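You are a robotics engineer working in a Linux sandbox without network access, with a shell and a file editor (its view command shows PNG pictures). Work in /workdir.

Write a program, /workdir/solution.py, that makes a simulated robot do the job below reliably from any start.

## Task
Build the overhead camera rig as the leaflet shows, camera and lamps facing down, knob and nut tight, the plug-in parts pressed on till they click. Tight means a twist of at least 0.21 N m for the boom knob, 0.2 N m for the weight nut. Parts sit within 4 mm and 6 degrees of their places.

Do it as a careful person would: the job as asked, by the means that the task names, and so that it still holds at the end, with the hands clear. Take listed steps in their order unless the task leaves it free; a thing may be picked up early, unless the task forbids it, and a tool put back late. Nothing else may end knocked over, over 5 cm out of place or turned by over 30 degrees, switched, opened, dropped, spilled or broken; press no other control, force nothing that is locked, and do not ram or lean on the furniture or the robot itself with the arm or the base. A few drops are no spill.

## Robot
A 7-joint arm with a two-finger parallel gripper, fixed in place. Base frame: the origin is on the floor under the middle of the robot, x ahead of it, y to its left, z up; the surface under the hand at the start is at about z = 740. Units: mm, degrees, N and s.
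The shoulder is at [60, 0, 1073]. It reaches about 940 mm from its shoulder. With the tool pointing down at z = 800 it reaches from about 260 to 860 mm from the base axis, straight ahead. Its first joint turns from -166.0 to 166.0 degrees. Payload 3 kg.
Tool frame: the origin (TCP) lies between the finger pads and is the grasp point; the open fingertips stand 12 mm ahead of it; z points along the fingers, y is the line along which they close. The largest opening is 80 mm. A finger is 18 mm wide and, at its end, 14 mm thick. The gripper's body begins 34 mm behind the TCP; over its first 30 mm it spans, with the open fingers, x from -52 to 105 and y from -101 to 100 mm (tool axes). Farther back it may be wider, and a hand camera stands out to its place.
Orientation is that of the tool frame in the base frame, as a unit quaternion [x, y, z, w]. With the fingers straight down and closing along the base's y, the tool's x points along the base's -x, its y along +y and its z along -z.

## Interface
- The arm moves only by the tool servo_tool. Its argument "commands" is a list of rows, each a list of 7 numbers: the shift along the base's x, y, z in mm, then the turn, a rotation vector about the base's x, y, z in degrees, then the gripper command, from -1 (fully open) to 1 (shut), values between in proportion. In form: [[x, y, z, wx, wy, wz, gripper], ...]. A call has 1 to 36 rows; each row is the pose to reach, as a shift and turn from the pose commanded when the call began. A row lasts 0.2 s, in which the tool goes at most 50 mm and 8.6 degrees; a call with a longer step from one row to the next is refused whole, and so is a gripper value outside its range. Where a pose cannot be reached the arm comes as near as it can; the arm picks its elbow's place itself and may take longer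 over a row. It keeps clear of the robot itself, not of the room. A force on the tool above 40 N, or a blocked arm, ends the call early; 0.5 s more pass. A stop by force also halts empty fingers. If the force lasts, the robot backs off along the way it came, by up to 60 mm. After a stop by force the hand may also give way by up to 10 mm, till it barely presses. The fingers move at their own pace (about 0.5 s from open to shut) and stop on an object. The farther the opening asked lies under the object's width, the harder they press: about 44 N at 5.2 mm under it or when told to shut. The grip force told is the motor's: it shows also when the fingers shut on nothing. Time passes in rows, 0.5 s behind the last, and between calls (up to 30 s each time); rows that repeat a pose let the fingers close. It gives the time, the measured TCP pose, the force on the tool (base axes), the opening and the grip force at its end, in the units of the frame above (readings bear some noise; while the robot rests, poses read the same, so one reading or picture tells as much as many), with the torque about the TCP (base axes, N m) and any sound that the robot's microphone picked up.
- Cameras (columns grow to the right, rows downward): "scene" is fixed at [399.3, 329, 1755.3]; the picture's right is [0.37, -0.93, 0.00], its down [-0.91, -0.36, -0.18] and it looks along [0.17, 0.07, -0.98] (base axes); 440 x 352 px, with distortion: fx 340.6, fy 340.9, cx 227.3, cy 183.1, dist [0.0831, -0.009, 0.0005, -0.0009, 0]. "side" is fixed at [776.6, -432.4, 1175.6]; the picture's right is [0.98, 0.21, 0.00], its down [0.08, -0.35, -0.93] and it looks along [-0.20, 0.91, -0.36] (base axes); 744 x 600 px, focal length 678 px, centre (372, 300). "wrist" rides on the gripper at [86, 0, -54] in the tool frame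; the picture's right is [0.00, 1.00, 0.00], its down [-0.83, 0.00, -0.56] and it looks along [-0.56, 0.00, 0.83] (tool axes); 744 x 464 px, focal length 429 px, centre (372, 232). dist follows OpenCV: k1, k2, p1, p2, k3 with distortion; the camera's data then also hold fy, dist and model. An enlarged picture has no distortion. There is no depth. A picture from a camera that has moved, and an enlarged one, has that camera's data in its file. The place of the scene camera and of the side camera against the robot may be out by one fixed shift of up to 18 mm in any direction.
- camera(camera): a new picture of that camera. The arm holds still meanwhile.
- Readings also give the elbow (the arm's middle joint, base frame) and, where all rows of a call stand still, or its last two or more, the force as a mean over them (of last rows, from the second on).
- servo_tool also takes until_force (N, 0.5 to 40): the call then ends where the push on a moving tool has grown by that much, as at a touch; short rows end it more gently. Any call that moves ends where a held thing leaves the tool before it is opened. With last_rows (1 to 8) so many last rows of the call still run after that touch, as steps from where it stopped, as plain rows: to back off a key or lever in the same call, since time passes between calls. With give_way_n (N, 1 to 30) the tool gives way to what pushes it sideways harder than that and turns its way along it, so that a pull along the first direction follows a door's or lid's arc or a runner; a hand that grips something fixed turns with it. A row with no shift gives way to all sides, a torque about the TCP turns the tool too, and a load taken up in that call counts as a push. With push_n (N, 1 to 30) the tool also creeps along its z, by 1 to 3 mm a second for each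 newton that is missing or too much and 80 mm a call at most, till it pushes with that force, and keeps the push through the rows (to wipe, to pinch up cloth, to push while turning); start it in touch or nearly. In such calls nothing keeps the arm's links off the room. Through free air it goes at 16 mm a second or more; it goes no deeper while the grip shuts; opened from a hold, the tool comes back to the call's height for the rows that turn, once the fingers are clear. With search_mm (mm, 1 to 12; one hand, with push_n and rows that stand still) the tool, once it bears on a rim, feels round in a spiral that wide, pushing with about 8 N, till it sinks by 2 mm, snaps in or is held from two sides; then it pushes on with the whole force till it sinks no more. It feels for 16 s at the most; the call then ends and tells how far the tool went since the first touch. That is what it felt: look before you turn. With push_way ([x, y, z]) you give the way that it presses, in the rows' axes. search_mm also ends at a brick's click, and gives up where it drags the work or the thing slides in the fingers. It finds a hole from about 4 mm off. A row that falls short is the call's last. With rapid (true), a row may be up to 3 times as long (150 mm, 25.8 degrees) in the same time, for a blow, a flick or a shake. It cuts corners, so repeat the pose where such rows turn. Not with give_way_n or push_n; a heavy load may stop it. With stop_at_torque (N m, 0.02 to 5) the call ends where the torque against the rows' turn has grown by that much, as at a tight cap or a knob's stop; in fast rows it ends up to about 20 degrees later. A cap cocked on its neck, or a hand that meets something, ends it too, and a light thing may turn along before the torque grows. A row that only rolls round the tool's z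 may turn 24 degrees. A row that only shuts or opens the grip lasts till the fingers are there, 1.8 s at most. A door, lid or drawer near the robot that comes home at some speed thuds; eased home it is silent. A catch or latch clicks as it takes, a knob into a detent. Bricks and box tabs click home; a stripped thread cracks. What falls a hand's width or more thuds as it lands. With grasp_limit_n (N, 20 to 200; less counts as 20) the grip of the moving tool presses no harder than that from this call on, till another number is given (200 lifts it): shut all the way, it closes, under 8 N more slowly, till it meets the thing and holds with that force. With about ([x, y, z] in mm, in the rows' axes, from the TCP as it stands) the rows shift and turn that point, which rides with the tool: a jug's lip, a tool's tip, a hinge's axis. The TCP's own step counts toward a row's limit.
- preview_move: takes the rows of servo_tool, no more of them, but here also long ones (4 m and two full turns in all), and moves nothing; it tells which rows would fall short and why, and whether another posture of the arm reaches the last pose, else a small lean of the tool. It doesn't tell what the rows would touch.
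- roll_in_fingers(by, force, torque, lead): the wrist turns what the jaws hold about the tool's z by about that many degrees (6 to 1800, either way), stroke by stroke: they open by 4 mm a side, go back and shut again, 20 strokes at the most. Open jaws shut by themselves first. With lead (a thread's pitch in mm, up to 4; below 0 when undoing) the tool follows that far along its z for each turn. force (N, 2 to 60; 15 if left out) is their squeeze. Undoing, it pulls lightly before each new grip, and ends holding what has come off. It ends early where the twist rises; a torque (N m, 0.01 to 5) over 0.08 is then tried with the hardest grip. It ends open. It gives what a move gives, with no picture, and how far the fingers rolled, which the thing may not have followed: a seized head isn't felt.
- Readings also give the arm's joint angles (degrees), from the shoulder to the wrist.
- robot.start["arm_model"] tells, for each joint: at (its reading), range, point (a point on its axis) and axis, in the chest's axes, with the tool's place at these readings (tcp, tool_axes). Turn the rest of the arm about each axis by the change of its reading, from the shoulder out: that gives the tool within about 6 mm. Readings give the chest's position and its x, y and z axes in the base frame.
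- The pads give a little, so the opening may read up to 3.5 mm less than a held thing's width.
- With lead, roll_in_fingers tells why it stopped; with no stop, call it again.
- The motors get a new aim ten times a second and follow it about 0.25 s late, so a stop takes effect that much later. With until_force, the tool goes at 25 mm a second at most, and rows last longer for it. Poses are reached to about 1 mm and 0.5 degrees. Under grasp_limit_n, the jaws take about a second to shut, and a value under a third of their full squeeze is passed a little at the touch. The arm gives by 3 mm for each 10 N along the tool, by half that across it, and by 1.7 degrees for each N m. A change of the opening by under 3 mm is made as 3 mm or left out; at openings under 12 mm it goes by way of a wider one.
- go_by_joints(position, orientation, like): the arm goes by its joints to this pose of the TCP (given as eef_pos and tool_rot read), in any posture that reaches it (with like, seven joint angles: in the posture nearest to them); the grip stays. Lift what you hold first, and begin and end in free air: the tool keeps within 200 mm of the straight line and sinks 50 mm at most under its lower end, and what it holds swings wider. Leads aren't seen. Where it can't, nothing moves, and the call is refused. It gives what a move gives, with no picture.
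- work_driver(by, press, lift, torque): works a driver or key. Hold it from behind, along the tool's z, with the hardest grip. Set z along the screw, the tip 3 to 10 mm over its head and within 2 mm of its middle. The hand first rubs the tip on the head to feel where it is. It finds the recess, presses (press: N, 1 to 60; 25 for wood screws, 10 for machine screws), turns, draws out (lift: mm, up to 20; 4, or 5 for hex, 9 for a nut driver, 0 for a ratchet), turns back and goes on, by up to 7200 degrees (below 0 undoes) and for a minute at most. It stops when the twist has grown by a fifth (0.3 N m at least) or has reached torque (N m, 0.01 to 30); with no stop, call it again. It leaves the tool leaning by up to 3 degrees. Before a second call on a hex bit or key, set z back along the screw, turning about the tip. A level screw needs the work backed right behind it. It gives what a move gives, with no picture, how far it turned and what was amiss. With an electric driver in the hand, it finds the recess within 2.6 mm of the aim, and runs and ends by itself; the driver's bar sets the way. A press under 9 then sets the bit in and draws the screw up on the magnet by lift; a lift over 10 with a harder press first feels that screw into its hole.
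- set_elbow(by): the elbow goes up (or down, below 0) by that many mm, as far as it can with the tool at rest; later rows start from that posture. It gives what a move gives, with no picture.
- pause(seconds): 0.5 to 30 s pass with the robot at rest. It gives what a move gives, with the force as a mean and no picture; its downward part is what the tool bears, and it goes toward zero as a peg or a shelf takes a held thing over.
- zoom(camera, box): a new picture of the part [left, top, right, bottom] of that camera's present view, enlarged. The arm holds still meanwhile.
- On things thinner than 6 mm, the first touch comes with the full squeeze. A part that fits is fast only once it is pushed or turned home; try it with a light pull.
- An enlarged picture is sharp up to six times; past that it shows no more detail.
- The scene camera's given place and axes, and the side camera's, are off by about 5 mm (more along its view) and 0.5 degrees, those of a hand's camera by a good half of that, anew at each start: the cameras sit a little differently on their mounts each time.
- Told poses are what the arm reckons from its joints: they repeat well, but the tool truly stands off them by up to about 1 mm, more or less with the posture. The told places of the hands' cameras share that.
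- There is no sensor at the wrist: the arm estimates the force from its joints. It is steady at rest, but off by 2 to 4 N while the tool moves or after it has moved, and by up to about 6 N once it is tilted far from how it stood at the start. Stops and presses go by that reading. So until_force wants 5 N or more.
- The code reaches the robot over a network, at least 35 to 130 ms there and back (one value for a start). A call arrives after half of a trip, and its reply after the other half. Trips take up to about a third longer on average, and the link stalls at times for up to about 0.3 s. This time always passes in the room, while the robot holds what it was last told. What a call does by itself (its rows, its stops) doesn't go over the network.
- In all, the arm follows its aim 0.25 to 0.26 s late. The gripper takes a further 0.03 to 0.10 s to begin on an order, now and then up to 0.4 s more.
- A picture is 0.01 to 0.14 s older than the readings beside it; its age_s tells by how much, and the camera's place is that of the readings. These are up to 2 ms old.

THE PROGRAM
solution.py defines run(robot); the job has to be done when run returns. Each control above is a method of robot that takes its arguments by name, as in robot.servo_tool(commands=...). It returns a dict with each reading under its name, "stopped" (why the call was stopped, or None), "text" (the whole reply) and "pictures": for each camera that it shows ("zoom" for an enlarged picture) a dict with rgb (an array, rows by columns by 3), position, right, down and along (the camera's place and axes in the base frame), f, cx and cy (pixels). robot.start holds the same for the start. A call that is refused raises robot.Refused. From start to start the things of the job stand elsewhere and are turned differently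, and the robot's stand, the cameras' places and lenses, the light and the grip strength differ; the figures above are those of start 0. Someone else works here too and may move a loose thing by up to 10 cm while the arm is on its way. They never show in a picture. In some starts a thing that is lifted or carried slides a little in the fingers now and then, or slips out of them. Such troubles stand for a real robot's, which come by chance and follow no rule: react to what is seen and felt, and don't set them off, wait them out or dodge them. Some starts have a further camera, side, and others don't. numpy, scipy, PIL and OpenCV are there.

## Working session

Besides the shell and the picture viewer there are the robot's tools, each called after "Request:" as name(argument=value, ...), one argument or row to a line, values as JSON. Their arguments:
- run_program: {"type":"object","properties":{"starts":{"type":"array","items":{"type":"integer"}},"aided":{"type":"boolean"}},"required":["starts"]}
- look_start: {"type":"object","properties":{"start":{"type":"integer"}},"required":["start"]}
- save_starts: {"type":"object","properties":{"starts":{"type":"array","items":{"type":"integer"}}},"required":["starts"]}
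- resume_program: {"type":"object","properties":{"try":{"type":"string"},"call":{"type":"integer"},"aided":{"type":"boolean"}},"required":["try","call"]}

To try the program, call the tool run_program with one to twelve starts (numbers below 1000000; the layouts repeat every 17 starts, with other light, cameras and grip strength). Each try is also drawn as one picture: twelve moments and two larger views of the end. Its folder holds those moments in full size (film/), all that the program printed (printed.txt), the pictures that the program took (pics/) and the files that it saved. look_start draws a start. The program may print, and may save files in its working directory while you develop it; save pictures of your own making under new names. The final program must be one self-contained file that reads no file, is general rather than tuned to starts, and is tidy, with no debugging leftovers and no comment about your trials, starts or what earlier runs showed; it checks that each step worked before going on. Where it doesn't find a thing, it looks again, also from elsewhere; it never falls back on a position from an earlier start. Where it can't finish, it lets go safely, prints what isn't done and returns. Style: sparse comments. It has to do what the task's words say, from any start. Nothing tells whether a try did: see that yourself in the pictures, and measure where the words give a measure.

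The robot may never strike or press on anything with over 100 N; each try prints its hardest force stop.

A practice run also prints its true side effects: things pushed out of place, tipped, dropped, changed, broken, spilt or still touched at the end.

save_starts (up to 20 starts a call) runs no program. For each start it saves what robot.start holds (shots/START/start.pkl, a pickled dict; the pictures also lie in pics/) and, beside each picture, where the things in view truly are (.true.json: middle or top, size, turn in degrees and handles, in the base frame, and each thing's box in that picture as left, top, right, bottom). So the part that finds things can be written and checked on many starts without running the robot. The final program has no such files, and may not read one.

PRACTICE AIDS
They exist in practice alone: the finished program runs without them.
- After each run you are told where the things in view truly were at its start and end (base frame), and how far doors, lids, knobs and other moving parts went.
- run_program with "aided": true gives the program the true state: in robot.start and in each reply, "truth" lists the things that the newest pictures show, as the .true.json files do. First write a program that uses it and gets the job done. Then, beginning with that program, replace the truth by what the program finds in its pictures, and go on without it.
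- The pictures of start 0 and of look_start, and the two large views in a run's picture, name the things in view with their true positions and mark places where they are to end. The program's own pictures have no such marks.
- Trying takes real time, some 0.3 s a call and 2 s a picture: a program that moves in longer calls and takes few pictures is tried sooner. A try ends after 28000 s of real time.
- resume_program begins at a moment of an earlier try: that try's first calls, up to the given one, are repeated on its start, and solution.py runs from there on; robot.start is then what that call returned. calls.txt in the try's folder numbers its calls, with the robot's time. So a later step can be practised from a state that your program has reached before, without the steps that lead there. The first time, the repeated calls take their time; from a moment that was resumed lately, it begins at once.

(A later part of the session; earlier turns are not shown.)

```bash
cd /workdir; cat dev/a_geom.py dev/c_parts.py
```

```text
import contextlib
import copy
import dataclasses
import functools
import itertools

import cv2
import numpy as np
from scipy.sparse.csgraph import dijkstra
from scipy.spatial import cKDTree
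from scipy.spatial.transform import Rotation

X, Y, Z = np.eye(3)


def unit(v):
    return v / (np.linalg.norm(v, axis=-1, keepdims=True) + 1e-12)


def turn(axis, degrees):
    return cv2.Rodrigues(np.radians(degrees) * np.asarray(axis, float))[0]


def rotvec(R):
    return np.degrees(cv2.Rodrigues(np.ascontiguousarray(R[:3, :3]))[0].ravel())


def pose(p=(0, 0, 0), R=None):
    T = np.eye(4)
    T[:3, 3] = p
    if R is not None:
        T[:3, :3] = R
    return T


def inv(T):
    return pose(-T[:3, :3].T @ T[:3, 3], T[:3, :3].T)


def apply(T, P):
    return np.asarray(P, float) @ T[:3, :3].T + T[:3, 3]


def shifted(T, d):
    return pose(T[:3, 3] + d, T[:3, :3])


def nudged(T, d, about):
    """T shifted by d[:3] and turned by the rotation vector d[3:] about a point."""
    R = turn(d[3:], 1)
    return pose(about + d[:3] + R @ (T[:3, 3] - about), R @ T[:3, :3])


def gap(A, B):
    """Distance and angle between two poses."""
    return np.linalg.norm(A[:3, 3] - B[:3, 3]), np.linalg.norm(rotvec(A[:3, :3] @ B[:3, :3].T))


def between(A, B, s):
    R = turn(rotvec(B[:3, :3] @ A[:3, :3].T), s) @ A[:3, :3]
    return pose(A[:3, 3] + s * (B[:3, 3] - A[:3, 3]), R)


def lean(way):
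    """The angle of a direction from the upright."""
    return np.degrees(np.arccos(np.clip(way[..., 2], -1, 1)))


def spins(axis, radians):
    K = np.cross(np.eye(3), axis)
    a = np.asarray(radians)[..., None, None]
    return np.eye(3) + np.sin(a) * K + (1 - np.cos(a)) * (K @ K)


def spread(length, step, least=1):
    n = max(least, int(round(length / step)))
    return (np.arange(n) + 0.5) / n


class Block:
    """A box along its owner's axes."""

    def __init__(self, x, y, z, paint=None, hole=None):
        spans = [s if np.ndim(s) else (-s / 2, s / 2) for s in (x, y, z)]
        self.lo, self.hi = np.array(spans, float).T
        self.paint, self.hole = paint, hole
        self.planes = np.vstack([np.c_[np.eye(3), -self.hi], np.c_[-np.eye(3), self.lo]])
        self.corners = np.array(list(itertools.product(*spans)), float)

    def creases(self, step):
        size, out = self.hi - self.lo, []
        for a, i, j in itertools.product(range(3), (0, 1), (0, 1)):
            if size[a] > 3:
                u = np.roll([[s, i, j] for s in spread(size[a], step, 2)], a, axis=1)
                out.append(np.c_[self.lo + u * size, np.tile(np.eye(3)[a], (len(u), 1))])
        return np.vstack(out)

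    def outline(self, eye, step):
        return np.zeros((0, 6))

    def skin(self, step):
        size, out = self.hi - self.lo, []
        for a, side in itertools.product(range(3), (0, 1)):
            grid = itertools.product([side], spread(size[(a + 1) % 3], step), spread(size[(a + 2) % 3], step))
            u = np.roll(list(grid), a, axis=1)
            out.append(np.c_[self.lo + u * size, np.tile(np.eye(3)[a] * (2 * side - 1), (len(u), 1))])
        return np.vstack(out)


class Rod:
    """An upright cylinder, or a cone if the diameter is a pair."""

    def __init__(self, diameter, z, paint=None, hole=None, at=(0, 0), rims=(0, 1)):
        self.r, self.z = np.broadcast_to(diameter, 2) / 2, np.array(z, float)
        self.at, self.paint, self.hole, self.rims = np.array([*at, 0.0]), paint, hole, rims
        self.slope = (self.r[1] - self.r[0]) / (z[1] - z[0])
        n = self.spokes(np.arange(32) / 32) - self.slope * Z
        side = np.c_[n, -(n @ (self.at + z[0] * Z)) - self.r[0] * 0.997] / np.hypot(1, self.slope)
        self.planes = np.vstack([side, [0, 0, 1, -z[1]], [0, 0, -1, z[0]]])
        self.corners = np.vstack([self.at + h * Z + r * self.spokes(np.arange(16) / 16) for h, r in zip(z, self.r)])
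        self.lo, self.hi = self.corners.min(axis=0), self.corners.max(axis=0)

    @staticmethod
    def spokes(turns):
        a = 2 * np.pi * np.asarray(turns)
        return np.c_[np.cos(a), np.sin(a), 0 * a]

    def creases(self, step):
        out = [np.zeros((0, 6))]
        for i in self.rims:
            d = self.spokes(spread(2 * np.pi * self.r[i], step, 12))
            out.append(np.c_[self.at + self.z[i] * Z + self.r[i] * d, np.cross(Z, d)])
        return np.vstack(out)

    def outline(self, eye, step):
        e, out = eye - self.at, [np.zeros((0, 6))]
        c = (self.r[0] + self.slope * (e[2] - self.z[0])) / max(np.hypot(e[0], e[1]), 1e-6)
        for sign in (-1, 1) if abs(c) < 0.98 else ():
            d = self.spokes([(np.arctan2(e[1], e[0]) + sign * np.arccos(c)) / (2 * np.pi)])
            a, b = self.at + np.outer(self.z, Z) + self.r[:, None] * d
            s = spread(np.linalg.norm(b - a), step)[:, None]
            out.append(np.c_[a + s * (b - a), np.tile(unit(b - a), (len(s), 1))])
        return np.vstack(out)

    def skin(self, step):
        out = []
        for s in spread(np.hypot(np.ptp(self.z), np.ptp(self.r)), step):
            r, z = np.interp(s, (0, 1), self.r), np.interp(s, (0, 1), self.z)
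            d = self.spokes(spread(2 * np.pi * r, step, 6))
            out.append(np.c_[self.at + z * Z + r * d, unit(d - self.slope * Z)])
        for i in (0, 1):
            for r in spread(self.r[i], step) * self.r[i]:
                d = self.spokes(spread(2 * np.pi * r, step, 3))
                out.append(np.c_[self.at + self.z[i] * Z + r * d, np.tile((2 * i - 1) * Z, (len(d), 1))])
        return np.vstack(out)


def depth_in(solid, P):
    return -(P @ solid.planes[:, :3].T + solid.planes[:, 3]).max(axis=1)


def crossing(planes, P, D):
    """The stretch of each ray P + t D that lies within a convex solid."""
    height, rate = P @ planes[:, :3].T + planes[:, 3], D @ planes[:, :3].T
    rate = np.where(np.abs(rate) < 1e-9, 1e-9, rate)
    t = -height / rate
    return np.where(rate < 0, t, 0).max(axis=1).clip(0), np.where(rate > 0, t, 1e6).min(axis=1)


class Shape:
    """A thing made of convex solids, each with one hole at most."""

    def __init__(self, *solids, step=2.0):
        self.solids, self.step = solids, step
        holes = [s.hole for s in solids if s.hole]
        self.creases = np.vstack([s.creases(step) for s in (*solids, *holes)])
        skins, self.paints = [], []
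        for s in solids:
            skin = s.skin(max(4.0, 1.5 * step))
            keep = self.depth(skin[:, :3] + 0.5 * skin[:, 3:]) < 0
            if s.hole:
                keep &= depth_in(s.hole, skin[:, :3]) < -0.5
            skins.append(skin[keep])
            self.paints += [s.paint] * keep.sum()
        self.skin, self.paints = np.vstack(skins), np.array(self.paints)
        cloud = np.vstack([self.creases[:, :3], self.skin[:, :3]])
        self.cloud = cloud[np.unique(np.round(cloud / 4), axis=0, return_index=True)[1]]
        self.corners = np.vstack([s.corners for s in solids])
        lo, hi = self.corners.min(axis=0), self.corners.max(axis=0)
        self.middle, self.size = (lo + hi) / 2, hi - lo
        self.radius = np.linalg.norm(self.corners - self.middle, axis=1).max()

    def hides(self, P, eye, slack=0.4):
        D, far = unit(eye - P), np.linalg.norm(eye - P, axis=1)
        hidden = np.zeros(len(P), bool)
        for s in self.solids:
            a, b = crossing(s.planes, P, D)
            b = np.minimum(b, far)
            through = b - a
            if s.hole:
                c, d = crossing(s.hole.planes, P, D)
                through -= (np.minimum(b, d) - np.maximum(a, c)).clip(0)
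            hidden |= through > slack
        return hidden

    def edges(self, eye):
        E = np.vstack([self.creases] + [s.outline(eye, self.step) for s in self.solids])
        return E[~self.hides(E[:, :3], eye)]

    def depth(self, P):
        return np.max([depth_in(s, P) for s in self.solids], axis=0)


def boom_shape():
    solids = [
        Rod(30, (0, 13.6), "grey", at=(-70, 0)),
        Rod(7.8, (13.6, 55), at=(-70, 0)),
        Block((-59, -16), 19.8, (0, 13.6), "grey"),
        Block(32, 32, (0, 19.6), "grey", Block(13.5, 13.5, (-0.01, 19.61))),
        Block((16, 101), 19.8, (0, 13.6), "grey"),
        Rod(5.5, (13.6, 24.2), at=(62, 0)),
        Block((101, 169), 51.4, (0, 3.8), "grey", Rod(35, (-0.01, 3.81), at=(135, 0))),
        Block((101, 169), 51.4, (3.8, 13.5), "grey", Block((104.2, 165.8), 45.4, (3.79, 13.51))),
    ]
    for side in (-1, 1):
        at = (135, 62 * side)
        solids.append(Rod(42.7, (0, 11.5), "grey", Rod(33.2, (-0.01, 11.51), at=at), at=at))
        solids.append(Block((127, 143), sorted((25.7 * side, 42 * side)), (0, 11), "grey"))
    return Shape(*solids, step=2.5)


def blind(diameter, depth):
    return Rod(diameter, (-0.01, depth), rims=(0,))


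class Kind:
    """A sort of part.

    symmetry: equal turns about z (0: round). tilts: the turns (axis, degrees) in which it can rest.
    grips: the closing axis, the width, and the faces' span along the other two axes.
    skirt: the height that the fingers must keep above at its seat.
    """

    def __init__(self, name, shape, symmetry, paint, tilts, grips, skirt=2.0, joint="loose", soft=False):
        self.name, self.shape, self.symmetry, self.paint = name, shape, symmetry, paint
        self.grips, self.skirt, self.joint, self.soft = grips, skirt, joint, soft
        self.rests = [self.resting(turn(*tilt)) for tilt in tilts]
        self.core = shape.skin[shape.paints == paint, :3].mean(axis=0)

    def resting(self, R, floor=0.0):
        """The pose in which it lies on a floor, turned by R, with its middle over the origin."""
        return pose(np.r_[-(R @ self.shape.middle)[:2], floor - (self.shape.corners @ R[2]).min()], R)

    def alike(self, step=15):
        return [pose(R=turn(Z, a)) for a in np.arange(0, 360, 360 / self.symmetry if self.symmetry else step)]


UP, SIDE, FLANK, OVER = (Z, 0), (Y, 90), (X, 90), (X, 180)
AXIS = (0, 0)

BASE = Kind("base", Shape(
    Rod(130, (0, 15.7), "black"), Rod((130, 122.2), (15.7, 20), "black", rims=(1,)),
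    Block(18, 18, (20, 40.6), "steel"), step=2.5),
    4, "black", [UP], [(1, 18, (-8, 8), (22, 40))])
THICK = Kind("thick pole", Shape(
    Block(27, 27, (0, 85), "blue", Block(18.6, 18.6, (-0.01, 23))), Block(15.2, 15.2, (85, 104), "steel")),
    4, "blue", [SIDE, UP], [(1, 27, (-12, 12), (25, 84))], joint="snap")
THIN = Kind("thin pole", Shape(
    Block(23, 23, (0, 79.7), "steel", Block(15.8, 15.8, (-0.01, 21))), Block(13, 13, (79.7, 98.3), "steel"),
    Rod(8, (98.3, 111.8), "steel")),
    4, "steel", [UP, SIDE], [(1, 23, (-10, 10), (25, 79))], joint="snap")
BOOM = Kind("boom", boom_shape(), 1, "grey", [UP], [
    (1, 32, (-15, 15), (1, 19)), (1, 20, (27, 90), (1, 13)), (1, 20, (-46, -27), (1, 13))])
KNOB = Kind("boom knob", Shape(Rod(33, (0, 17), "orange", blind(9, 14)), step=1.5),
            0, "orange", [UP, OVER, SIDE], [(1, 33, AXIS, (1, 17)), (2, 18, (-10, 10), (-10, 10))], 3, "screw")
WEIGHT = Kind("counterweight", Shape(
    Rod(39.8, (0, 8.8), "steel", Rod(9.3, (-0.01, 8.81))),
    Rod((39.8, 38.4), (8.8, 10), "steel", Rod((9.3, 11.4), (8.79, 10.01), rims=(1,)), rims=(1,)), step=1.5),
    0, "steel", [UP], [(1, 40, AXIS, (0, 10))], 1.5)
NUT = Kind("weight nut", Shape(Rod(27, (0, 15.9), "brass", blind(9, 13)), step=1.5),
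           0, "brass", [UP, OVER, SIDE], [(1, 27, AXIS, (1, 16)), (2, 17, (-8, 8), (-8, 8))], 3, "screw")
CAMERA = Kind("camera", Shape(
    Rod(31, (0, 13), "black"), Block(58, 41.2, (13, 37.3), "black"),
    Block(41.9, 29.6, (37.3, 42), "black", Block(36.7, 24.6, (38, 42.01)))),
    2, "black", [UP, OVER, FLANK, SIDE], [(1, 43, (-24, 24), (14, 37)), (0, 59, (-17, 17), (14, 37))], 24.5)
BATTERY = Kind("battery", Shape(
    Block(36, 24, (0, 17.6), "green"), Block(33.4, 21.4, (17.6, 19), "green"), step=1.5),
    2, "green", [UP, OVER, FLANK, SIDE], [(1, 24, (-17, 17), (1, 17)), (0, 36, (-11, 11), (1, 17))], 7, "snap")
LAMP = Kind("lamp", Shape(
    Rod(31.6, (0, 13.7), "white"), Rod(40.2, (13.7, 27.7), "white"),
    Rod((40.2, 36.2), (27.7, 30), "white", rims=(1,)), Rod(12, (30, 30.2), rims=(1,)), step=1.5),
    0, "white", [UP, OVER, SIDE], [(1, 40, AXIS, (14, 28)), (2, 30, (-10, 10), (-10, 10))], 16)
MICROPHONE = Kind("microphone", Shape(
    Rod(19.7, (0, 30), "black", blind(6.5, 12)), Rod(14, (30, 45.5), "steel"),
    Rod((14, 10), (45.5, 47.6), "steel", rims=(1,)), step=1.5),
    0, "black", [SIDE, UP], [(1, 20, AXIS, (1, 29)), (2, 48, (-4, 4), (-4, 4))], joint="snap")
WINDSHIELD = Kind("windshield", Shape(
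    Rod(28, (0, 17.5), "red", blind(15, 17)), Rod((28, 25.2), (17.5, 24.4), "red", rims=()),
    Rod((25.2, 13.2), (24.4, 30), "red", rims=()), step=1.5),
    0, "red", [UP, SIDE], [(1, 28, AXIS, (1, 19))], joint="snap", soft=True)
```

```bash
cd /workdir; cat dev/b_view.py dev/d_kin.py dev/e_room.py dev/f_arm.py
```

```text
PAINTS = ("black", "grey", "steel", "white", "blue", "green", "orange", "brass", "red", "wood")


def above(x, limit, width):
    return 0.5 + 0.5 * np.tanh((x - limit) / width)


class View:
    """A picture with the tool's pose, the camera's pose on it (x right, y down) and what blocks the sight."""

    def __init__(self, picture, tool, mount, blinds=()):
        self.rgb = np.ascontiguousarray(picture["rgb"], np.uint8)
        self.f, self.centre = picture["f"], np.array([picture["cx"], picture["cy"]]) - 0.5
        self.tool, self.blinds = tool, list(blinds)
        self.tone = cv2.GaussianBlur(np.log(self.rgb.astype(np.float32) + 25), (0, 0), 1.0)
        self.remount(mount)

    def remount(self, mount):
        self.mount, self.camera = mount, self.tool @ mount
        self.eye = self.camera[:3, 3]

    def at(self, tool):
        """The same view as if the tool stood at another pose."""
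        view = copy.copy(self)
        view.tool, view.blinds = tool, [(shape, tool @ inv(self.tool) @ T) for shape, T in self.blinds]
        view.remount(self.mount)
        return view

    def paints(self):
        """How much each pixel looks like each paint; the table top sets the tint and the brightness."""
        r, g, b = np.log(cv2.GaussianBlur(self.rgb.astype(np.float32), (0, 0), 0.8) + 8).transpose(2, 0, 1)
        r, b = r - g, b - g
        wood = (np.abs(r - 0.29) < 0.16) & (np.abs(b + 0.35) < 0.12) & (self.cover(self.blinds) == 0)
        if wood.mean() > 0.03:
            r, b = r - np.median(r[wood]) + 0.27, b - np.median(b[wood]) - 0.345
        g = g - (np.median(g[wood]) if wood.mean() > 0.03 else 4.8)
        plain = above(b - r, -0.4, 0.07) * above(r, -0.27, 0.07) * above(-b, -0.27, 0.07) * above(b, -0.3, 0.07)
        return np.array([
            plain * above(-g, 0.25, 0.2), plain * above(-g, -0.35, 0.2), plain * above(g, -0.6, 0.25),
            plain * above(g, -0.3, 0.25), above(b, 0.2, 0.08) * above(-r, 0.2, 0.1),
            above(-r, 0.22, 0.08) * above(-b, 0.1, 0.08), above(r, 0.54, 0.07) * above(-b, 0.45, 0.1),
            above(-b, 0.62, 0.08) * above(-r, -0.6, 0.08), above(r, 0.65, 0.1) * above(b, -0.45, 0.1),
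            above(-np.hypot(r - 0.28, b + 0.35), -0.17, 0.03)], np.float32)

    def cover(self, items, grow=1):
        """The pixels that these things take up."""
        mask = np.zeros(self.rgb.shape[:2], np.uint8)
        for shape, T in items:
            for solid in shape.solids:
                uv, z = self.project(apply(T, solid.corners))
                if z.min() > 5:
                    cv2.fillConvexPoly(mask, cv2.convexHull(np.round(uv).astype(np.int32)), 1)
        return cv2.dilate(mask, np.ones((2 * grow + 1,) * 2))

    def flatten(self, image, origin, across, along, size):
        """The image as it falls on a plane, which is given by a corner and the steps of its two axes."""
        K = np.array([[self.f, 0, self.centre[0]], [0, self.f, self.centre[1]], [0, 0, 1]])
        H = K @ self.camera[:3, :3].T @ np.c_[across, along, origin - self.eye]
        return cv2.warpPerspective(image, H, size, flags=cv2.INTER_LINEAR | cv2.WARP_INVERSE_MAP)

    def project(self, P):
        Q = (P - self.eye) @ self.camera[:3, :3]
        z = np.maximum(Q[..., 2], 1.0)
        return self.centre + self.f * Q[..., :2] / z[..., None], z

    def sees(self, P, others=(), border=4):
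        uv, z = self.project(P)
        ok = (z > 20) & np.all((uv > border) & (uv < np.array(self.rgb.shape[1::-1]) - border), axis=1)
        ray = unit(P - self.eye)
        for shape, T in (*self.blinds, *others):
            to = apply(T, shape.middle) - self.eye
            near = np.flatnonzero(ok & (to @ to - (ray @ to) ** 2 < (shape.radius + 2) ** 2))
            if len(near):
                ok[near] = ~shape.hides(apply(inv(T), P[near]), apply(inv(T), self.eye))
        return ok

    def edges(self, shape, T, others=()):
        """Points of the shape's visible edges, and the normals of their planes of sight."""
        E = shape.edges(apply(inv(T), self.eye))
        P = apply(T, E[:, :3])
        N = np.cross(unit(P - self.eye), E[:, 3:] @ T[:3, :3].T)
        ok = (np.linalg.norm(N, axis=1) > 0.3) & self.sees(P, others)
        return P[ok], unit(N[ok])

    def steps(self, P, N, reach):
        """Where, in mm along N, the picture has sharp steps near each point, and how clear they are."""
        uv, z = self.project(P)
        n = self.project(P + 0.1 * N)[0] - uv
        t = unit(self.project(P + 0.1 * unit(np.cross(N, P - self.eye)))[0] - uv)
        across = np.c_[-t[:, 1], t[:, 0]]
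        scale = 10 * np.sum(n * across, axis=1)
        half = int(reach * np.median(np.abs(scale))) + 7
        k = np.arange(-half, half + 1)
        profile = 0
        for side in np.linspace(-1, 1, 5) * min(3, 2 * np.median(np.abs(scale))):
            at = ((uv + side * t)[:, None] + k[None, :, None] * across[:, None]).astype(np.float32)
            profile += cv2.remap(self.tone, at[..., 0], at[..., 1], cv2.INTER_LINEAR, None, cv2.BORDER_REPLICATE)
        slope = np.gradient(profile / 5, axis=1)
        sharp = np.linalg.norm(slope - 0.7 * cv2.blur(slope, (11, 1)), axis=2)
        a, b, c = sharp[:, :-2], sharp[:, 1:-1], sharp[:, 2:]
        peak = (b >= a) & (b > c) & (b >= 0.35 * cv2.dilate(b, np.ones((1, 11))))
        fine = np.clip(0.5 * (a - c) / np.minimum(a - 2 * b + c, -1e-6), -0.5, 0.5)
        clear = peak * b ** 2 / (b ** 2 + 0.02 ** 2)
        best = np.argsort(-clear, axis=1)[:, :8]
        offset = (k[1:-1] + fine) / scale[:, None]
        return np.take_along_axis(offset, best, 1), np.take_along_axis(clear, best, 1)


def sightings(items, views, reach, others=(), within=None):
    """Edge points of the items in all views, with their normals and the picture's steps near them."""
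    found = [(np.zeros((0, 3)), np.zeros((0, 3)), np.zeros((0, 8)), np.zeros((0, 8)))]
    for view, item in itertools.product(views, items):
        P, N = view.edges(*item, [*others, *(i for i in items if i is not item)])
        if within:
            near = np.linalg.norm(P - within[0], axis=1) < within[1]
            P, N = P[near], N[near]
        if len(P) > 2:
            found.append((P, N, *view.steps(P, N, reach)))
    return [np.vstack(column) for column in zip(*found)]


def fit(items, views, slack, others=(), sigmas=(1.5, 0.7, 0.35), axes=np.eye(3), within=None):
    """The rigid motion that lays the items on the pictures' edges, and the share of edges that agree.

    slack holds the expected error along and about the axes; within, a point and a radius, limits the edges used.
    """
    basis = np.kron(np.eye(2), axes) * np.asarray(slack, float)
    about = within[0] if within else apply(items[0][1], items[0][0].middle)
    D, x, score = np.eye(4), np.zeros(6), 0.0
    for sigma in sigmas:
        P, N, offset, clear = sightings([(s, D @ T) for s, T in items], views, 2.5 * sigma, others, within)
        if len(P) < 12:
            return np.eye(4), 0.0
        J = np.c_[N, np.radians(np.cross(P - apply(D, about), N))] @ basis
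        dx = np.zeros(6)
        for _ in range(10):
            vote = clear * np.exp(-0.5 * ((offset - (J @ dx)[:, None]) / sigma) ** 2)
            total = vote.sum(axis=1)
            weighted = J.T * total / (total + 0.3) * 0.25 / sigma ** 2
            aim = (vote * offset).sum(axis=1) / (total + 1e-9)
            dx = np.linalg.solve(weighted @ J + np.eye(6), weighted @ aim - x)
        x = x + dx
        D, score = nudged(np.eye(4), basis @ x, about), vote.max(axis=1).mean()
    return D, score


UPPER, FORE, PALM = np.array([[82.5, 0, 316], [-82.5, 0, 384], [-88, 0, 207]])
FORE_BALLS = np.array([[0, 75, 0, 58], [0, 85, -80, 45], [0, 45, -160, 55], [0, 0, -240, 65], [0, 0, -350, 90]])
PALM_BALLS = np.array([[0, -25, 0, 60], [-45, -10, 0, 60], [-88, 0, 0, 58], [-88, 0, 60, 50]])
DOWN = np.diag([-1.0, 1.0, -1.0])


class Chain:
    """The arm's kinematics."""

    def __init__(self, start):
        model = start["arm_model"]
        self.shoulder = np.add(start["chest position"], model["point"][0])
        self.low, self.high = np.array(model["range"], float).T

    def forward(self, q):
        """The tool's pose, and balls (x, y, z, radius) that fill the forearm and the wrist."""
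        r = [turn(axis, a) for axis, a in zip((Z, Y, Z, Y, Z, Y, Z), q)]
        upper = r[0] @ r[1] @ r[2]
        fore = upper @ r[3] @ r[4]
        palm = fore @ r[5]
        wrist = self.shoulder + upper @ (UPPER + r[3] @ FORE)
        balls = np.vstack([FORE_BALLS[:, :3] @ fore.T, PALM_BALLS[:, :3] @ palm.T]) + wrist
        return pose(wrist + palm @ PALM, palm @ r[6]), np.c_[balls, np.r_[FORE_BALLS[:, 3], PALM_BALLS[:, 3]]]

    def solutions(self, T):
        q7 = np.radians(np.arange(self.low[6] + 1, self.high[6], 2.5))
        palm = T[:3, :3] @ spins(Z, -q7)
        wrist = T[:3, 3] - self.shoulder - palm @ PALM
        a, b = np.linalg.norm(UPPER), np.linalg.norm(FORE)
        bend = (np.sum(wrist ** 2, axis=1) - a * a - b * b) / (2 * a * b)
        ok = np.abs(bend) < 1
        q7, palm, wrist = q7[ok], palm[ok], wrist[ok]
        q4 = np.arccos(bend[ok]) + np.arccos(UPPER @ FORE / (a * b))
        s4, s6 = spins(Y, -q4) @ UPPER + FORE, np.einsum("nij,ni->nj", palm, wrist)
        rise = s4[:, 2] / np.hypot(s6[:, 0], s6[:, 2])
        out = []
        for sign in (-1, 1):
            q6 = sign * np.arccos(rise.clip(-1, 1)) - np.arctan2(s6[:, 0], s6[:, 2])
            s5 = np.einsum("nij,nj->ni", spins(Y, q6), s6)
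            q5 = np.arctan2(s4[:, 1], s4[:, 0]) - np.arctan2(s5[:, 1], s5[:, 0])
            upper = palm @ spins(Y, -q6) @ spins(Z, -q5) @ spins(Y, -q4)
            for s in (-1, 1):
                q1 = np.arctan2(s * upper[:, 1, 2], s * upper[:, 0, 2])
                q3 = np.arctan2(s * upper[:, 2, 1], -s * upper[:, 2, 0])
                q = np.c_[q1, s * np.arccos(upper[:, 2, 2].clip(-1, 1)), q3, q4, q5, q6, q7]
                out.append(q[np.abs(rise) < 1])
        q = (np.degrees(np.vstack(out)) - self.low) % 360 + self.low
        return q[np.all(q < self.high, axis=1)]

    def strain(self, q):
        """How awkward postures are; above 10 they are too near a limit."""
        room = np.minimum(q - self.low, self.high - q)
        room[..., 3] = np.minimum(room[..., 3], q[..., 3] - 27)
        return np.sum((1 - room / 35).clip(0) ** 3, axis=-1) * 25 + (q[..., 2] / 45) ** 2 + (q[..., 4] / 70) ** 2

    def posture(self, T, near=None, within=15):
        """The easiest joint angles for a pose, or those nearest to given ones, and their strain."""
        q = self.solutions(T)
        if not len(q):
            return None, np.inf
        strain = self.strain(q)
        best = np.argmin(strain if near is None else strain + np.sum((q - near) ** 2, axis=1) / within ** 2)
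        return q[best], strain[best]

    def postures(self, T):
        """Workable postures for a pose, with the elbow in different places, the easiest first."""
        q = self.solutions(T)
        strain = self.strain(q) if len(q) else np.zeros(0)
        while len(q) and strain.min() < 11:
            best = q[strain.argmin()]
            yield best, strain.min()
            strain[np.abs(q[:, 6] - best[6]) < 14] = np.inf


EYE = np.array([86.0, 0, -54])
BODY = [
    [(-22, 22), (-102, 102), (-60, -34)], [(-31, 31), (-102, 102), (-100, -60)],
    [(-52, -30), (-17, 17), (-93, -51)], [(70, 105), (-14, 14), (-77, -38)], [(30, 75), (-6, 6), (-100, -62)],
    [(-45, 45), (-100, 100), (-135, -100)], [(-45, 45), (-45, 45), (-160, -135)]]


class Hull:
    """Boxes (spans along x, y, z) that move together, each with the distance it has to keep."""

    def __init__(self, boxes, margins):
        self.lo, self.hi = np.array(boxes, float).transpose(2, 0, 1)
        self.margins = np.broadcast_to(margins, len(boxes))
        self.corners = np.array([corner for box in boxes for corner in itertools.product(*box)], float)

    def spare(self, P, extra=0):
        """The least room beyond the margins, up to 30 mm, from points in the hull's own frame."""
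        near = np.all((P > self.lo.min(axis=0) - 40) & (P < self.hi.max(axis=0) + 40), axis=1)
        out = np.maximum(self.lo - P[near, None], P[near, None] - self.hi).clip(0)
        room = np.sqrt(np.einsum("nmi,nmi->nm", out, out)) - self.margins
        return (room - np.broadcast_to(extra, len(P))[near, None]).min(initial=30)

    def above(self, plane):
        """The least room beyond the margins from planes in the hull's own frame."""
        return (plane[..., :3] @ self.corners.T + plane[..., 3:] - np.repeat(self.margins, 8)).min(axis=-1)


def finger_boxes(opening, grow=0):
    return [[(-9.5 - grow, 9.5 + grow), sorted((s * opening / 2, s * (opening / 2 + thick + grow))), z]
            for s in (-1, 1) for thick, z in ((14, (-9, 12 + grow)), (26, (-34, -9)))]


@functools.cache
def hand(opening):
    return Hull(finger_boxes(opening) + BODY, [1.4] * 4 + [4, 4, 5, 6, 6, 8, 8])


@functools.cache
def fingers(opening):
    return Shape(*(Block(*box) for box in finger_boxes(opening, 1.2)), step=30)


@functools.cache
def hull_of(shape):
    return Hull([list(zip(s.lo, s.hi)) for s in shape.solids], 2.0)


class Room:
    """What the arm has to keep clear of: points with an extra margin each, and planes."""

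    def __init__(self, things, fixtures, planes):
        clouds = [np.c_[apply(T, shape.cloud), np.zeros(len(shape.cloud))] for shape, T in things]
        points = np.vstack([*clouds, *fixtures, [0, 0, 0, 0]])
        self.points, self.extra, self.planes = points[:, :3].copy(), points[:, 3], np.array(planes)
        self.tree = cKDTree(self.points)

    def spare(self, hull, T):
        return min(hull.spare(apply(inv(T), self.points), self.extra), hull.above(self.planes @ T).min())

    def spare_round(self, balls):
        far = np.minimum(self.tree.query(balls[:, :3], distance_upper_bound=140)[0],
                         (balls[:, :3] @ self.planes[:, :3].T + self.planes[:, 3]).min(axis=1))
        return (far - balls[:, 3]).min() - 10

    def spare_for(self, tool, balls, opening, load=None):
        """The room left round the arm, the hand and what it holds."""
        room = min(self.spare_round(balls), self.spare(hand(round(opening)), tool))
        return min(room, self.spare(hull_of(load.kind.shape), tool @ inv(load.hold))) if load else room


class Trouble(Exception):
    """A step did not go as planned."""


class NoWay(Trouble):
    """A move was not begun."""


@dataclasses.dataclass
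class Load:
    """A held part; hold is the tool's pose in the part's frame."""

    kind: Kind
    hold: np.ndarray
    width: float


def camera_of(picture):
    axes = np.c_[picture["right"], picture["down"], picture["along"]]
    return pose(picture["position"], Rotation.from_matrix(axes).as_matrix())


class Arm:
    """The robot's controls, in absolute poses."""

    def __init__(self, robot):
        self.robot, self.chain, self.load, self.sounds = robot, Chain(robot.start), None, ""
        self.note(robot.start)
        self.grip = float(np.clip(1 - self.opening / 40, -1, 1))
        self.mount = self.told_mount = inv(self.tool) @ camera_of(robot.start["pictures"]["wrist"])

    def note(self, reply):
        self.tool = pose(reply["eef_pos"], Rotation.from_quat(reply["tool_rot"]).as_matrix())
        self.q, self.opening, self.squeeze = np.array(reply["joint angles"]), reply["opening"], reply["finger_force"]
        self.force, self.stopped = np.array(reply.get("mean force", reply["contact_force"])), reply.get("stopped")
        self.sounds += str(reply.get("heard", ""))

    def call(self, control, **arguments):
        try:
            self.note(getattr(self.robot, control)(**arguments))
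        except self.robot.Refused as refusal:
            raise Trouble(f"{control} was refused: {refusal}") from None
        if self.load and self.opening < self.load.width - 9:
            name, self.load = self.load.kind.name, None
            raise Trouble(f"the {name} slipped out of the fingers")

    def shift(self, by=(0, 0, 0), rows=3, **options):
        self.call("servo_tool", commands=[[*map(float, by), 0, 0, 0, self.grip]] * rows, **options)

    def follow(self, poses, **options):
        """Go through the poses, one a row; only a call with options may be stopped."""
        while poses:
            turned = np.array([gap(self.tool, T)[1] for T in poses[:34]] + [180])
            count = max(1, np.argmax(turned > 150))
            now, poses = poses[:count], poses[count:]
            rows = [[*(T[:3, 3] - self.tool[:3, 3]), *rotvec(T @ inv(self.tool)), self.grip] for T in now]
            self.call("servo_tool", commands=np.array(rows + rows[-1:] * 2).tolist(), **options)
            if self.stopped and options:
                return
            if self.stopped:
                raise Trouble(f"the arm was stopped: {self.stopped}")

    def line(self, T, step=20.0, **options):
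        far, angle = gap(self.tool, T)
        n = int(max(far / step, angle / min(6, step))) + 1
        self.follow([between(self.tool, T, (k + 1) / n) for k in range(n)], **options)

    def reach(self, T, step=20.0):
        """A straight move that ends right on the pose."""
        for _ in range(3):
            self.line(T, step)
            far, angle = gap(self.tool, T)
            if far < 0.25 and angle < 0.3:
                return
        if far > 1.5 or angle > 1.5:
            raise Trouble("the arm does not reach its aim")

    def swing(self, q, speed):
        """Go to a posture along a straight line in the joints, starting and ending gently."""
        for n in itertools.count(2):
            shares = np.arange(n + 1) / n
            shares = 0.4 * shares + 0.3 * (1 - np.cos(np.pi * shares))
            poses = [self.chain.forward(self.q + s * (q - self.q))[0] for s in shares]
            if np.all(np.array([gap(*pair) for pair in zip(poses, poses[1:])]) / speed < (42, 7.5)):
                return self.follow(poses[1:])

    def repose(self, q):
        """Bring the elbow to a posture, the tool staying where it is."""
        quaternion = Rotation.from_matrix(self.tool[:3, :3]).as_quat()
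        self.call("go_by_joints", position=self.tool[:3, 3].tolist(), orientation=quaternion.tolist(), like=q.tolist())

    def open(self, opening):
        self.load, self.grip = None, float(np.clip(1 - opening / 40, -1, 1))
        if abs(self.opening - opening) > 1 or self.grip == 1:
            self.shift()

    def roll(self, by, lead, torque):
        self.call("roll_in_fingers", by=by, force=30, torque=torque, lead=lead)
        self.grip = float(np.clip(1 - self.opening / 40, -1, 1))

    def look(self):
        picture = self.robot.camera(camera="wrist")["pictures"]["wrist"]
        tool = camera_of(picture) @ inv(self.told_mount)
        return View(picture, tool, self.mount, [(fingers(round(self.opening)), tool)])
```

```bash
cd /workdir; cat dev/g_find.py dev/h_map.py
```

```text
def match(kind, T, layers):
    """How well the paints agree with a part at a pose."""
    shape = kind.shape
    P, N = apply(T, shape.skin[:, :3]), shape.skin[:, 3:] @ T[:3, :3].T
    telling = shape.paints.astype(bool) & (N[:, 2] > np.where(shape.paints == "steel", 0.6, -0.5))
    P, N, paint = P[telling], N[telling], [PAINTS.index(p) for p in shape.paints[telling]]
    hits, seen = 0, 0.03 * len(P)
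    for view, free in layers:
        u, v = np.round(view.project(P)[0]).astype(int).clip(0, np.array(free.shape[::-1]) - 1).T
        weight = np.sum(N * unit(view.eye - P), axis=1).clip(0) * free[v, u]
        hits, seen = hits + weight @ view.paints[paint, v, u], seen + weight.sum()
    return hits / seen


def uncovered(views, items):
    """Each view with the pixels that are not hidden by or given to these things."""
    layers = []
    for view in views:
        free = 1 - view.cover([*view.blinds, *items]).astype(np.float32)
        free[[0, -1]] = free[:, [0, -1]] = 0
        layers.append((view, free))
    return layers


def seeds(kind, rest, layers, centre, count):
    """Spots (x, y, yaw in radians) where the part's paint shows in a patch of its outline."""
    shape, cell, size = kind.shape, 3.0, 400
    shown = shape.skin[:, 3:] @ rest[2, :3] > (0.6 if kind.paint == "steel" else -0.5)
    P = apply(rest, shape.skin[shown & (shape.paints == kind.paint), :3])
    corner = np.r_[centre[:2] - cell * size / 2, P[:, 2].mean()]
    plane = corner, cell * X, cell * Y, (size, size)
    hits = sum(v.flatten(v.paints[PAINTS.index(kind.paint)] * free, *plane) for v, free in layers)
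    share = hits / (0.2 + sum(v.flatten(free, *plane) for v, free in layers))
    half, scores = int(shape.radius / cell) + 8, []
    oblong = kind.symmetry == 1 or abs(rest[2, 2]) < 0.7
    yaws = np.radians(np.arange(0, 360, 3 if kind.symmetry == 1 else 15) if oblong else [0])
    for yaw in yaws:
        patch = np.zeros((2 * half + 1,) * 2, np.float32)
        i, j = np.round((P @ spins(Z, yaw).T)[:, :2] / cell).astype(int).T + half
        patch[j, i] = 1
        patch = cv2.morphologyEx(patch, cv2.MORPH_CLOSE, np.ones((3, 3)))
        ring = cv2.dilate(patch, np.ones((11, 11))) - cv2.dilate(patch, np.ones((3, 3)))
        scores.append(cv2.filter2D(share, -1, patch / patch.sum() - 0.8 * ring / ring.sum()))
    peak, best = np.max(scores, axis=0), np.argmax(scores, axis=0)
    j, i = np.nonzero((peak >= cv2.dilate(peak, np.ones((11, 11)))) & (peak > 0.08))
    return np.c_[corner[:2] + cell * np.c_[i, j], yaws[best[j, i]]][np.argsort(-peak[j, i])[:count]]


def placed(rest, spot):
    return pose((spot[0], spot[1], 0), spins(Z, spot[2])) @ rest


def polish(kind, T, views, others, sigmas, swings=(0,)):
    """The best fit of a resting part, tried from several turns about the upright."""
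    tries = []
    for swing in swings:
        start = nudged(T, np.array([0, 0, 0, 0, 0, swing]), apply(T, kind.core))
        D, score = fit([(kind.shape, start)], views, (5, 5, 0.2, 0.05, 0.05, 8), others, sigmas)
        tries.append((score, D @ start))
    return max(tries, key=lambda t: t[0])


def swings(kind, T):
    if kind.symmetry == 1:
        return (0,)
    if abs(T[2, 2]) < 0.7:
        return (0, 180, 12, -12, 192, 168) if kind.shape.size[2] > 45 else range(0, 360, 20)
    return range(0, 360 // kind.symmetry, 15) if kind.symmetry else (0,)


def on_ground(kind, T, layers, ground):
    """The share of a paint in a ring round a part."""
    middle = apply(T, kind.shape.middle)
    reach = np.linalg.norm((apply(T, kind.shape.corners) - middle)[:, :2], axis=1).max() + 9
    P = middle * (1, 1, 0) + reach * Rod.spokes(spread(1, 0.025)) + Z * apply(T, kind.shape.corners)[:, 2].min()
    hits, seen = 0, 1
    for view, free in layers:
        u, v = np.round(view.project(P)[0]).astype(int).clip(0, np.array(free.shape[::-1]) - 1).T
        weight = free[v, u] * (1 - view.cover([(kind.shape, T)]))[v, u]
        hits, seen = hits + weight @ view.paints[PAINTS.index(ground), v, u], seen + weight.sum()
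    return hits / seen


def sight(kind, rests, views, others, centre, count=4, ground="wood"):
    """Possible poses of a part in the views, each after a mark for how well edges and paints agree."""
    layers, found = uncovered(views, others), []
    for rest in rests:
        starts = (placed(rest, spot) for spot in seeds(kind, rest, layers, centre, 30))
        likely = (T for T in starts if match(kind, T, layers) > 0.25 and on_ground(kind, T, layers, ground) > 0.3)
        for start in itertools.islice(likely, count):
            edge, T = polish(kind, start, views, others, (4, 2, 1), swings(kind, start))
            found.append((edge * np.sqrt(match(kind, T, layers)), T))
    return found


def evidence(kind, T, views, others):
    """How many more of a part's edge points are borne out by the views than not."""
    offset, clear = sightings([(kind.shape, T)], views, 2, others)[2:]
    return np.sum((clear * np.exp(-0.5 * (offset / 0.6) ** 2)).max(axis=1, initial=0) - 0.35)


def nearest_alike(kind, T, like):
    """Among the poses that look the same as T, the one turned least from another."""
    M = T[:3, :3].T @ like[:3, :3]
    angle, step = np.degrees(np.arctan2(M[1, 0] - M[0, 1], M[0, 0] + M[1, 1])), 360 / (kind.symmetry or 3600)
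    return T @ pose(R=turn(Z, step * round(angle / step)))


def landmarks(views):
    """Points in the room that are recognised in two of the views."""
    sift, seen, points = cv2.SIFT_create(contrastThreshold=0.02), [], [np.zeros((0, 3))]
    for view in views:
        keys, looks = sift.detectAndCompute(view.rgb[..., 1].copy(), 1 - view.cover(view.blinds, 4))
        if len(keys) > 2:
            rays = np.c_[(np.array([key.pt for key in keys]) - view.centre) / view.f, np.ones(len(keys))]
            seen.append((view.eye, unit(rays @ view.camera[:3, :3].T), looks))
    for (eye, rays, looks), (eye2, rays2, looks2) in itertools.combinations(seen, 2):
        pairs = cv2.BFMatcher().knnMatch(looks, looks2, 2)
        pairs = np.array([(m.queryIdx, m.trainIdx) for m, n in pairs if m.distance < 0.8 * n.distance], int)
        a, b = rays[pairs.reshape(-1, 2)[:, 0]], rays2[pairs.reshape(-1, 2)[:, 1]]
        n = np.cross(a, b)
        wide = np.linalg.norm(n, axis=1) + 1e-9
        far = np.sum(np.cross(eye2 - eye, b) * n, axis=1) / wide ** 2
        good = (np.abs(n @ (eye2 - eye)) < 3 * wide) & (wide > 0.12) & (far > 150) & (far < 900)
        points.append((eye + far[:, None] * a)[good])
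    return np.vstack(points)


def find_leaflet(views, table):
    """The pose of the leaflet's foot (x along it, y to its back), its width and its slant."""
    P, rng, best = landmarks(views), np.random.default_rng(0), []
    P = P[(P[:, 2] > table + 15) & (P[:, 2] < table + 330)]
    for a, b, c in P[rng.integers(len(P), size=(600, 3))] if len(P) > 30 else ():
        normal = unit(np.cross(b - a, c - a))
        on = P[np.abs((P - a) @ normal) < 5]
        if 0.1 < abs(normal[2]) < 0.5 and len(on) > len(best):
            best = on
    if len(best) < 30:
        return None
    middle = np.median(best, axis=0)
    best = best[np.linalg.norm(best - middle, axis=1) < 280]
    normal = np.linalg.svd(best - best.mean(axis=0), full_matrices=False)[2][2]
    back = unit(-normal * np.sign(normal[2]) * (1, 1, 0))
    along, slant = np.cross(back, Z), np.arcsin(abs(normal[2]))
    up = np.cos(slant) * Z + np.sin(slant) * back
    foot = best.mean(axis=0) - up * (best[:, 2].mean() - table) / up[2]
    strip = foot - 400 * along + 8 * up, 2 * along, 4 * up, (400, 6)
    layers = uncovered(views, [])
    wood = sum(view.flatten(view.paints[-1] * free, *strip) for view, free in layers).sum(axis=0)
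    wood /= 1 + sum(view.flatten(free, *strip) for view, free in layers).sum(axis=0)
    spots = (best - foot) @ along
    ends = []
    for side, end in zip((-1, 1), np.percentile(spots, (1, 99))):
        beyond = np.arange(end, end + 90 * side, 2 * side).clip(-398, 398)
        ends.append(beyond[np.argmax(np.r_[wood[(beyond[:-1] / 2 + 200).astype(int)] > 0.5, True])])
    return pose(foot + np.mean(ends) * along, np.c_[along, back, Z]), ends[1] - ends[0], np.degrees(slant)


class Bench:
    """The table top, what is bare of it, and the fixed things on it."""

    CELL, SIZE = 5.0, 320

    def __init__(self, height, centre):
        self.height, self.centre, self.boards, self.walls, self.bulk = height, centre, [], [], []
        self.corner = np.r_[centre[:2] - self.CELL * self.SIZE / 2, 0]
        self.bare = self.clutter = np.zeros((self.SIZE,) * 2, bool)

    def add_leaflet(self, foot, width, slant):
        board = Shape(Block(width, (0, 6), (0, 305)), step=8), foot @ pose(R=turn(X, -slant))
        stand = Shape(Block(width, (10, 95), (0, 20)), step=8), foot
        back = foot[:3, 1]
        self.boards, self.walls = [board, stand], [[*-back, back @ foot[:3, 3] + 125]]
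        self.bulk = [np.c_[apply(T, shape.cloud), np.full(len(shape.cloud), 6)] for shape, T in self.boards]

    def chart(self, views, things):
        """Mark where the views show bare wood, and where something else that is not one of the things."""
        plane = self.corner + self.height * Z, self.CELL * X, self.CELL * Y, (self.SIZE,) * 2
        layers = uncovered(views, [*things, *self.boards])
        seen = np.array([view.flatten(cv2.erode(free, np.ones((5, 5))), *plane) > 0.99 for view, free in layers])
        wood = np.array([view.flatten(view.paints[-1], *plane) > 0.3 for view in views]) & seen
        self.bare = wood.sum(axis=0) > 0.6 * seen.sum(axis=0)
        clutter = (seen.any(axis=0) & ~wood.any(axis=0)).astype(np.uint8)
        self.clutter = cv2.morphologyEx(clutter, cv2.MORPH_OPEN, np.ones((4, 4))) > 0
        for thing in things:
            self.claim(*thing)

    def cells(self, mask):
        return self.corner + self.CELL * np.argwhere(mask)[:, ::-1] @ np.eye(2, 3) + self.height * Z

    def claim(self, shape, T):
        """The table round a known part is no clutter."""
        tree = cKDTree(apply(T, shape.cloud)[:, :2])
        far = tree.query(self.cells(np.ones_like(self.bare))[:, :2], distance_upper_bound=40)[0]
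        self.clutter = self.clutter & (far.reshape(self.bare.shape) > 30)
        self.bare = self.bare | (far.reshape(self.bare.shape) < 12)

    def room(self, things, planes=()):
        rim = self.clutter & (cv2.erode(self.clutter.astype(np.uint8), np.ones((3, 3))) == 0)
        rim[::3, ::3] = self.clutter[::3, ::3]
        P = self.cells(rim)
        clutter = [np.c_[P + height * Z, np.zeros(len(P))] for height in (12, 32)]
        return Room(things, self.bulk + clutter, [[0, 0, 1, -self.height], *self.walls, *planes])

    def spots(self):
        """A grid of places on the bare table, and a function that tells how far the table is bare round a place."""
        bare = cv2.morphologyEx(self.bare.astype(np.uint8), cv2.MORPH_CLOSE, np.ones((4, 4))) & ~self.clutter
        far = cv2.distanceTransform(bare.astype(np.uint8), cv2.DIST_L2, 5) * self.CELL
        lattice = np.zeros_like(self.bare)
        lattice[::4, ::4] = True

        def inland(P):
            i, j = np.moveaxis(np.round((P - self.corner) / self.CELL).astype(int).clip(0, self.SIZE - 1), -1, 0)[:2]
            return far[j, i]

        return self.cells(lattice & (far > 30)), inland


def calibrated(mount, base, views, table, doubt):
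    """The camera's pose on the hand that brings the sightings of the base together."""
    rows, misses = [np.diag(1 / np.array([2, 2, 2, 0.25, 0.25, 0.25, 20, 20, doubt]))], [np.zeros(9)]
    misses[0][8] = (table - base[2, 3]) / doubt
    middle = apply(base, 20 * Z)
    for view in views:
        D, score = fit([(BASE.shape, base)], [view], (5, 5, 5, 0.01, 0.01, 2), sigmas=(4, 2, 1, 0.6))
        if score > 0.4 and view.sees(apply(base, BASE.shape.corners)).mean() > 0.9:
            R, ray = view.tool[:3, :3], middle - view.eye
            weight = (np.eye(3) - 0.6 * np.outer(unit(ray), unit(ray))) * 600 / np.linalg.norm(ray)
            rows.append(weight @ np.c_[-R, np.radians(np.cross(ray, R.T).T), np.eye(3)])
            misses.append(weight @ (apply(D, middle) - middle))
    x = np.linalg.lstsq(np.vstack(rows), np.concatenate(misses), rcond=None)[0]
    log("calibration", len(rows), x, (np.vstack(rows) @ x - np.concatenate(misses))[9:].std())  # DEV
    return nudged(mount, x[:6], mount[:3, 3])
```

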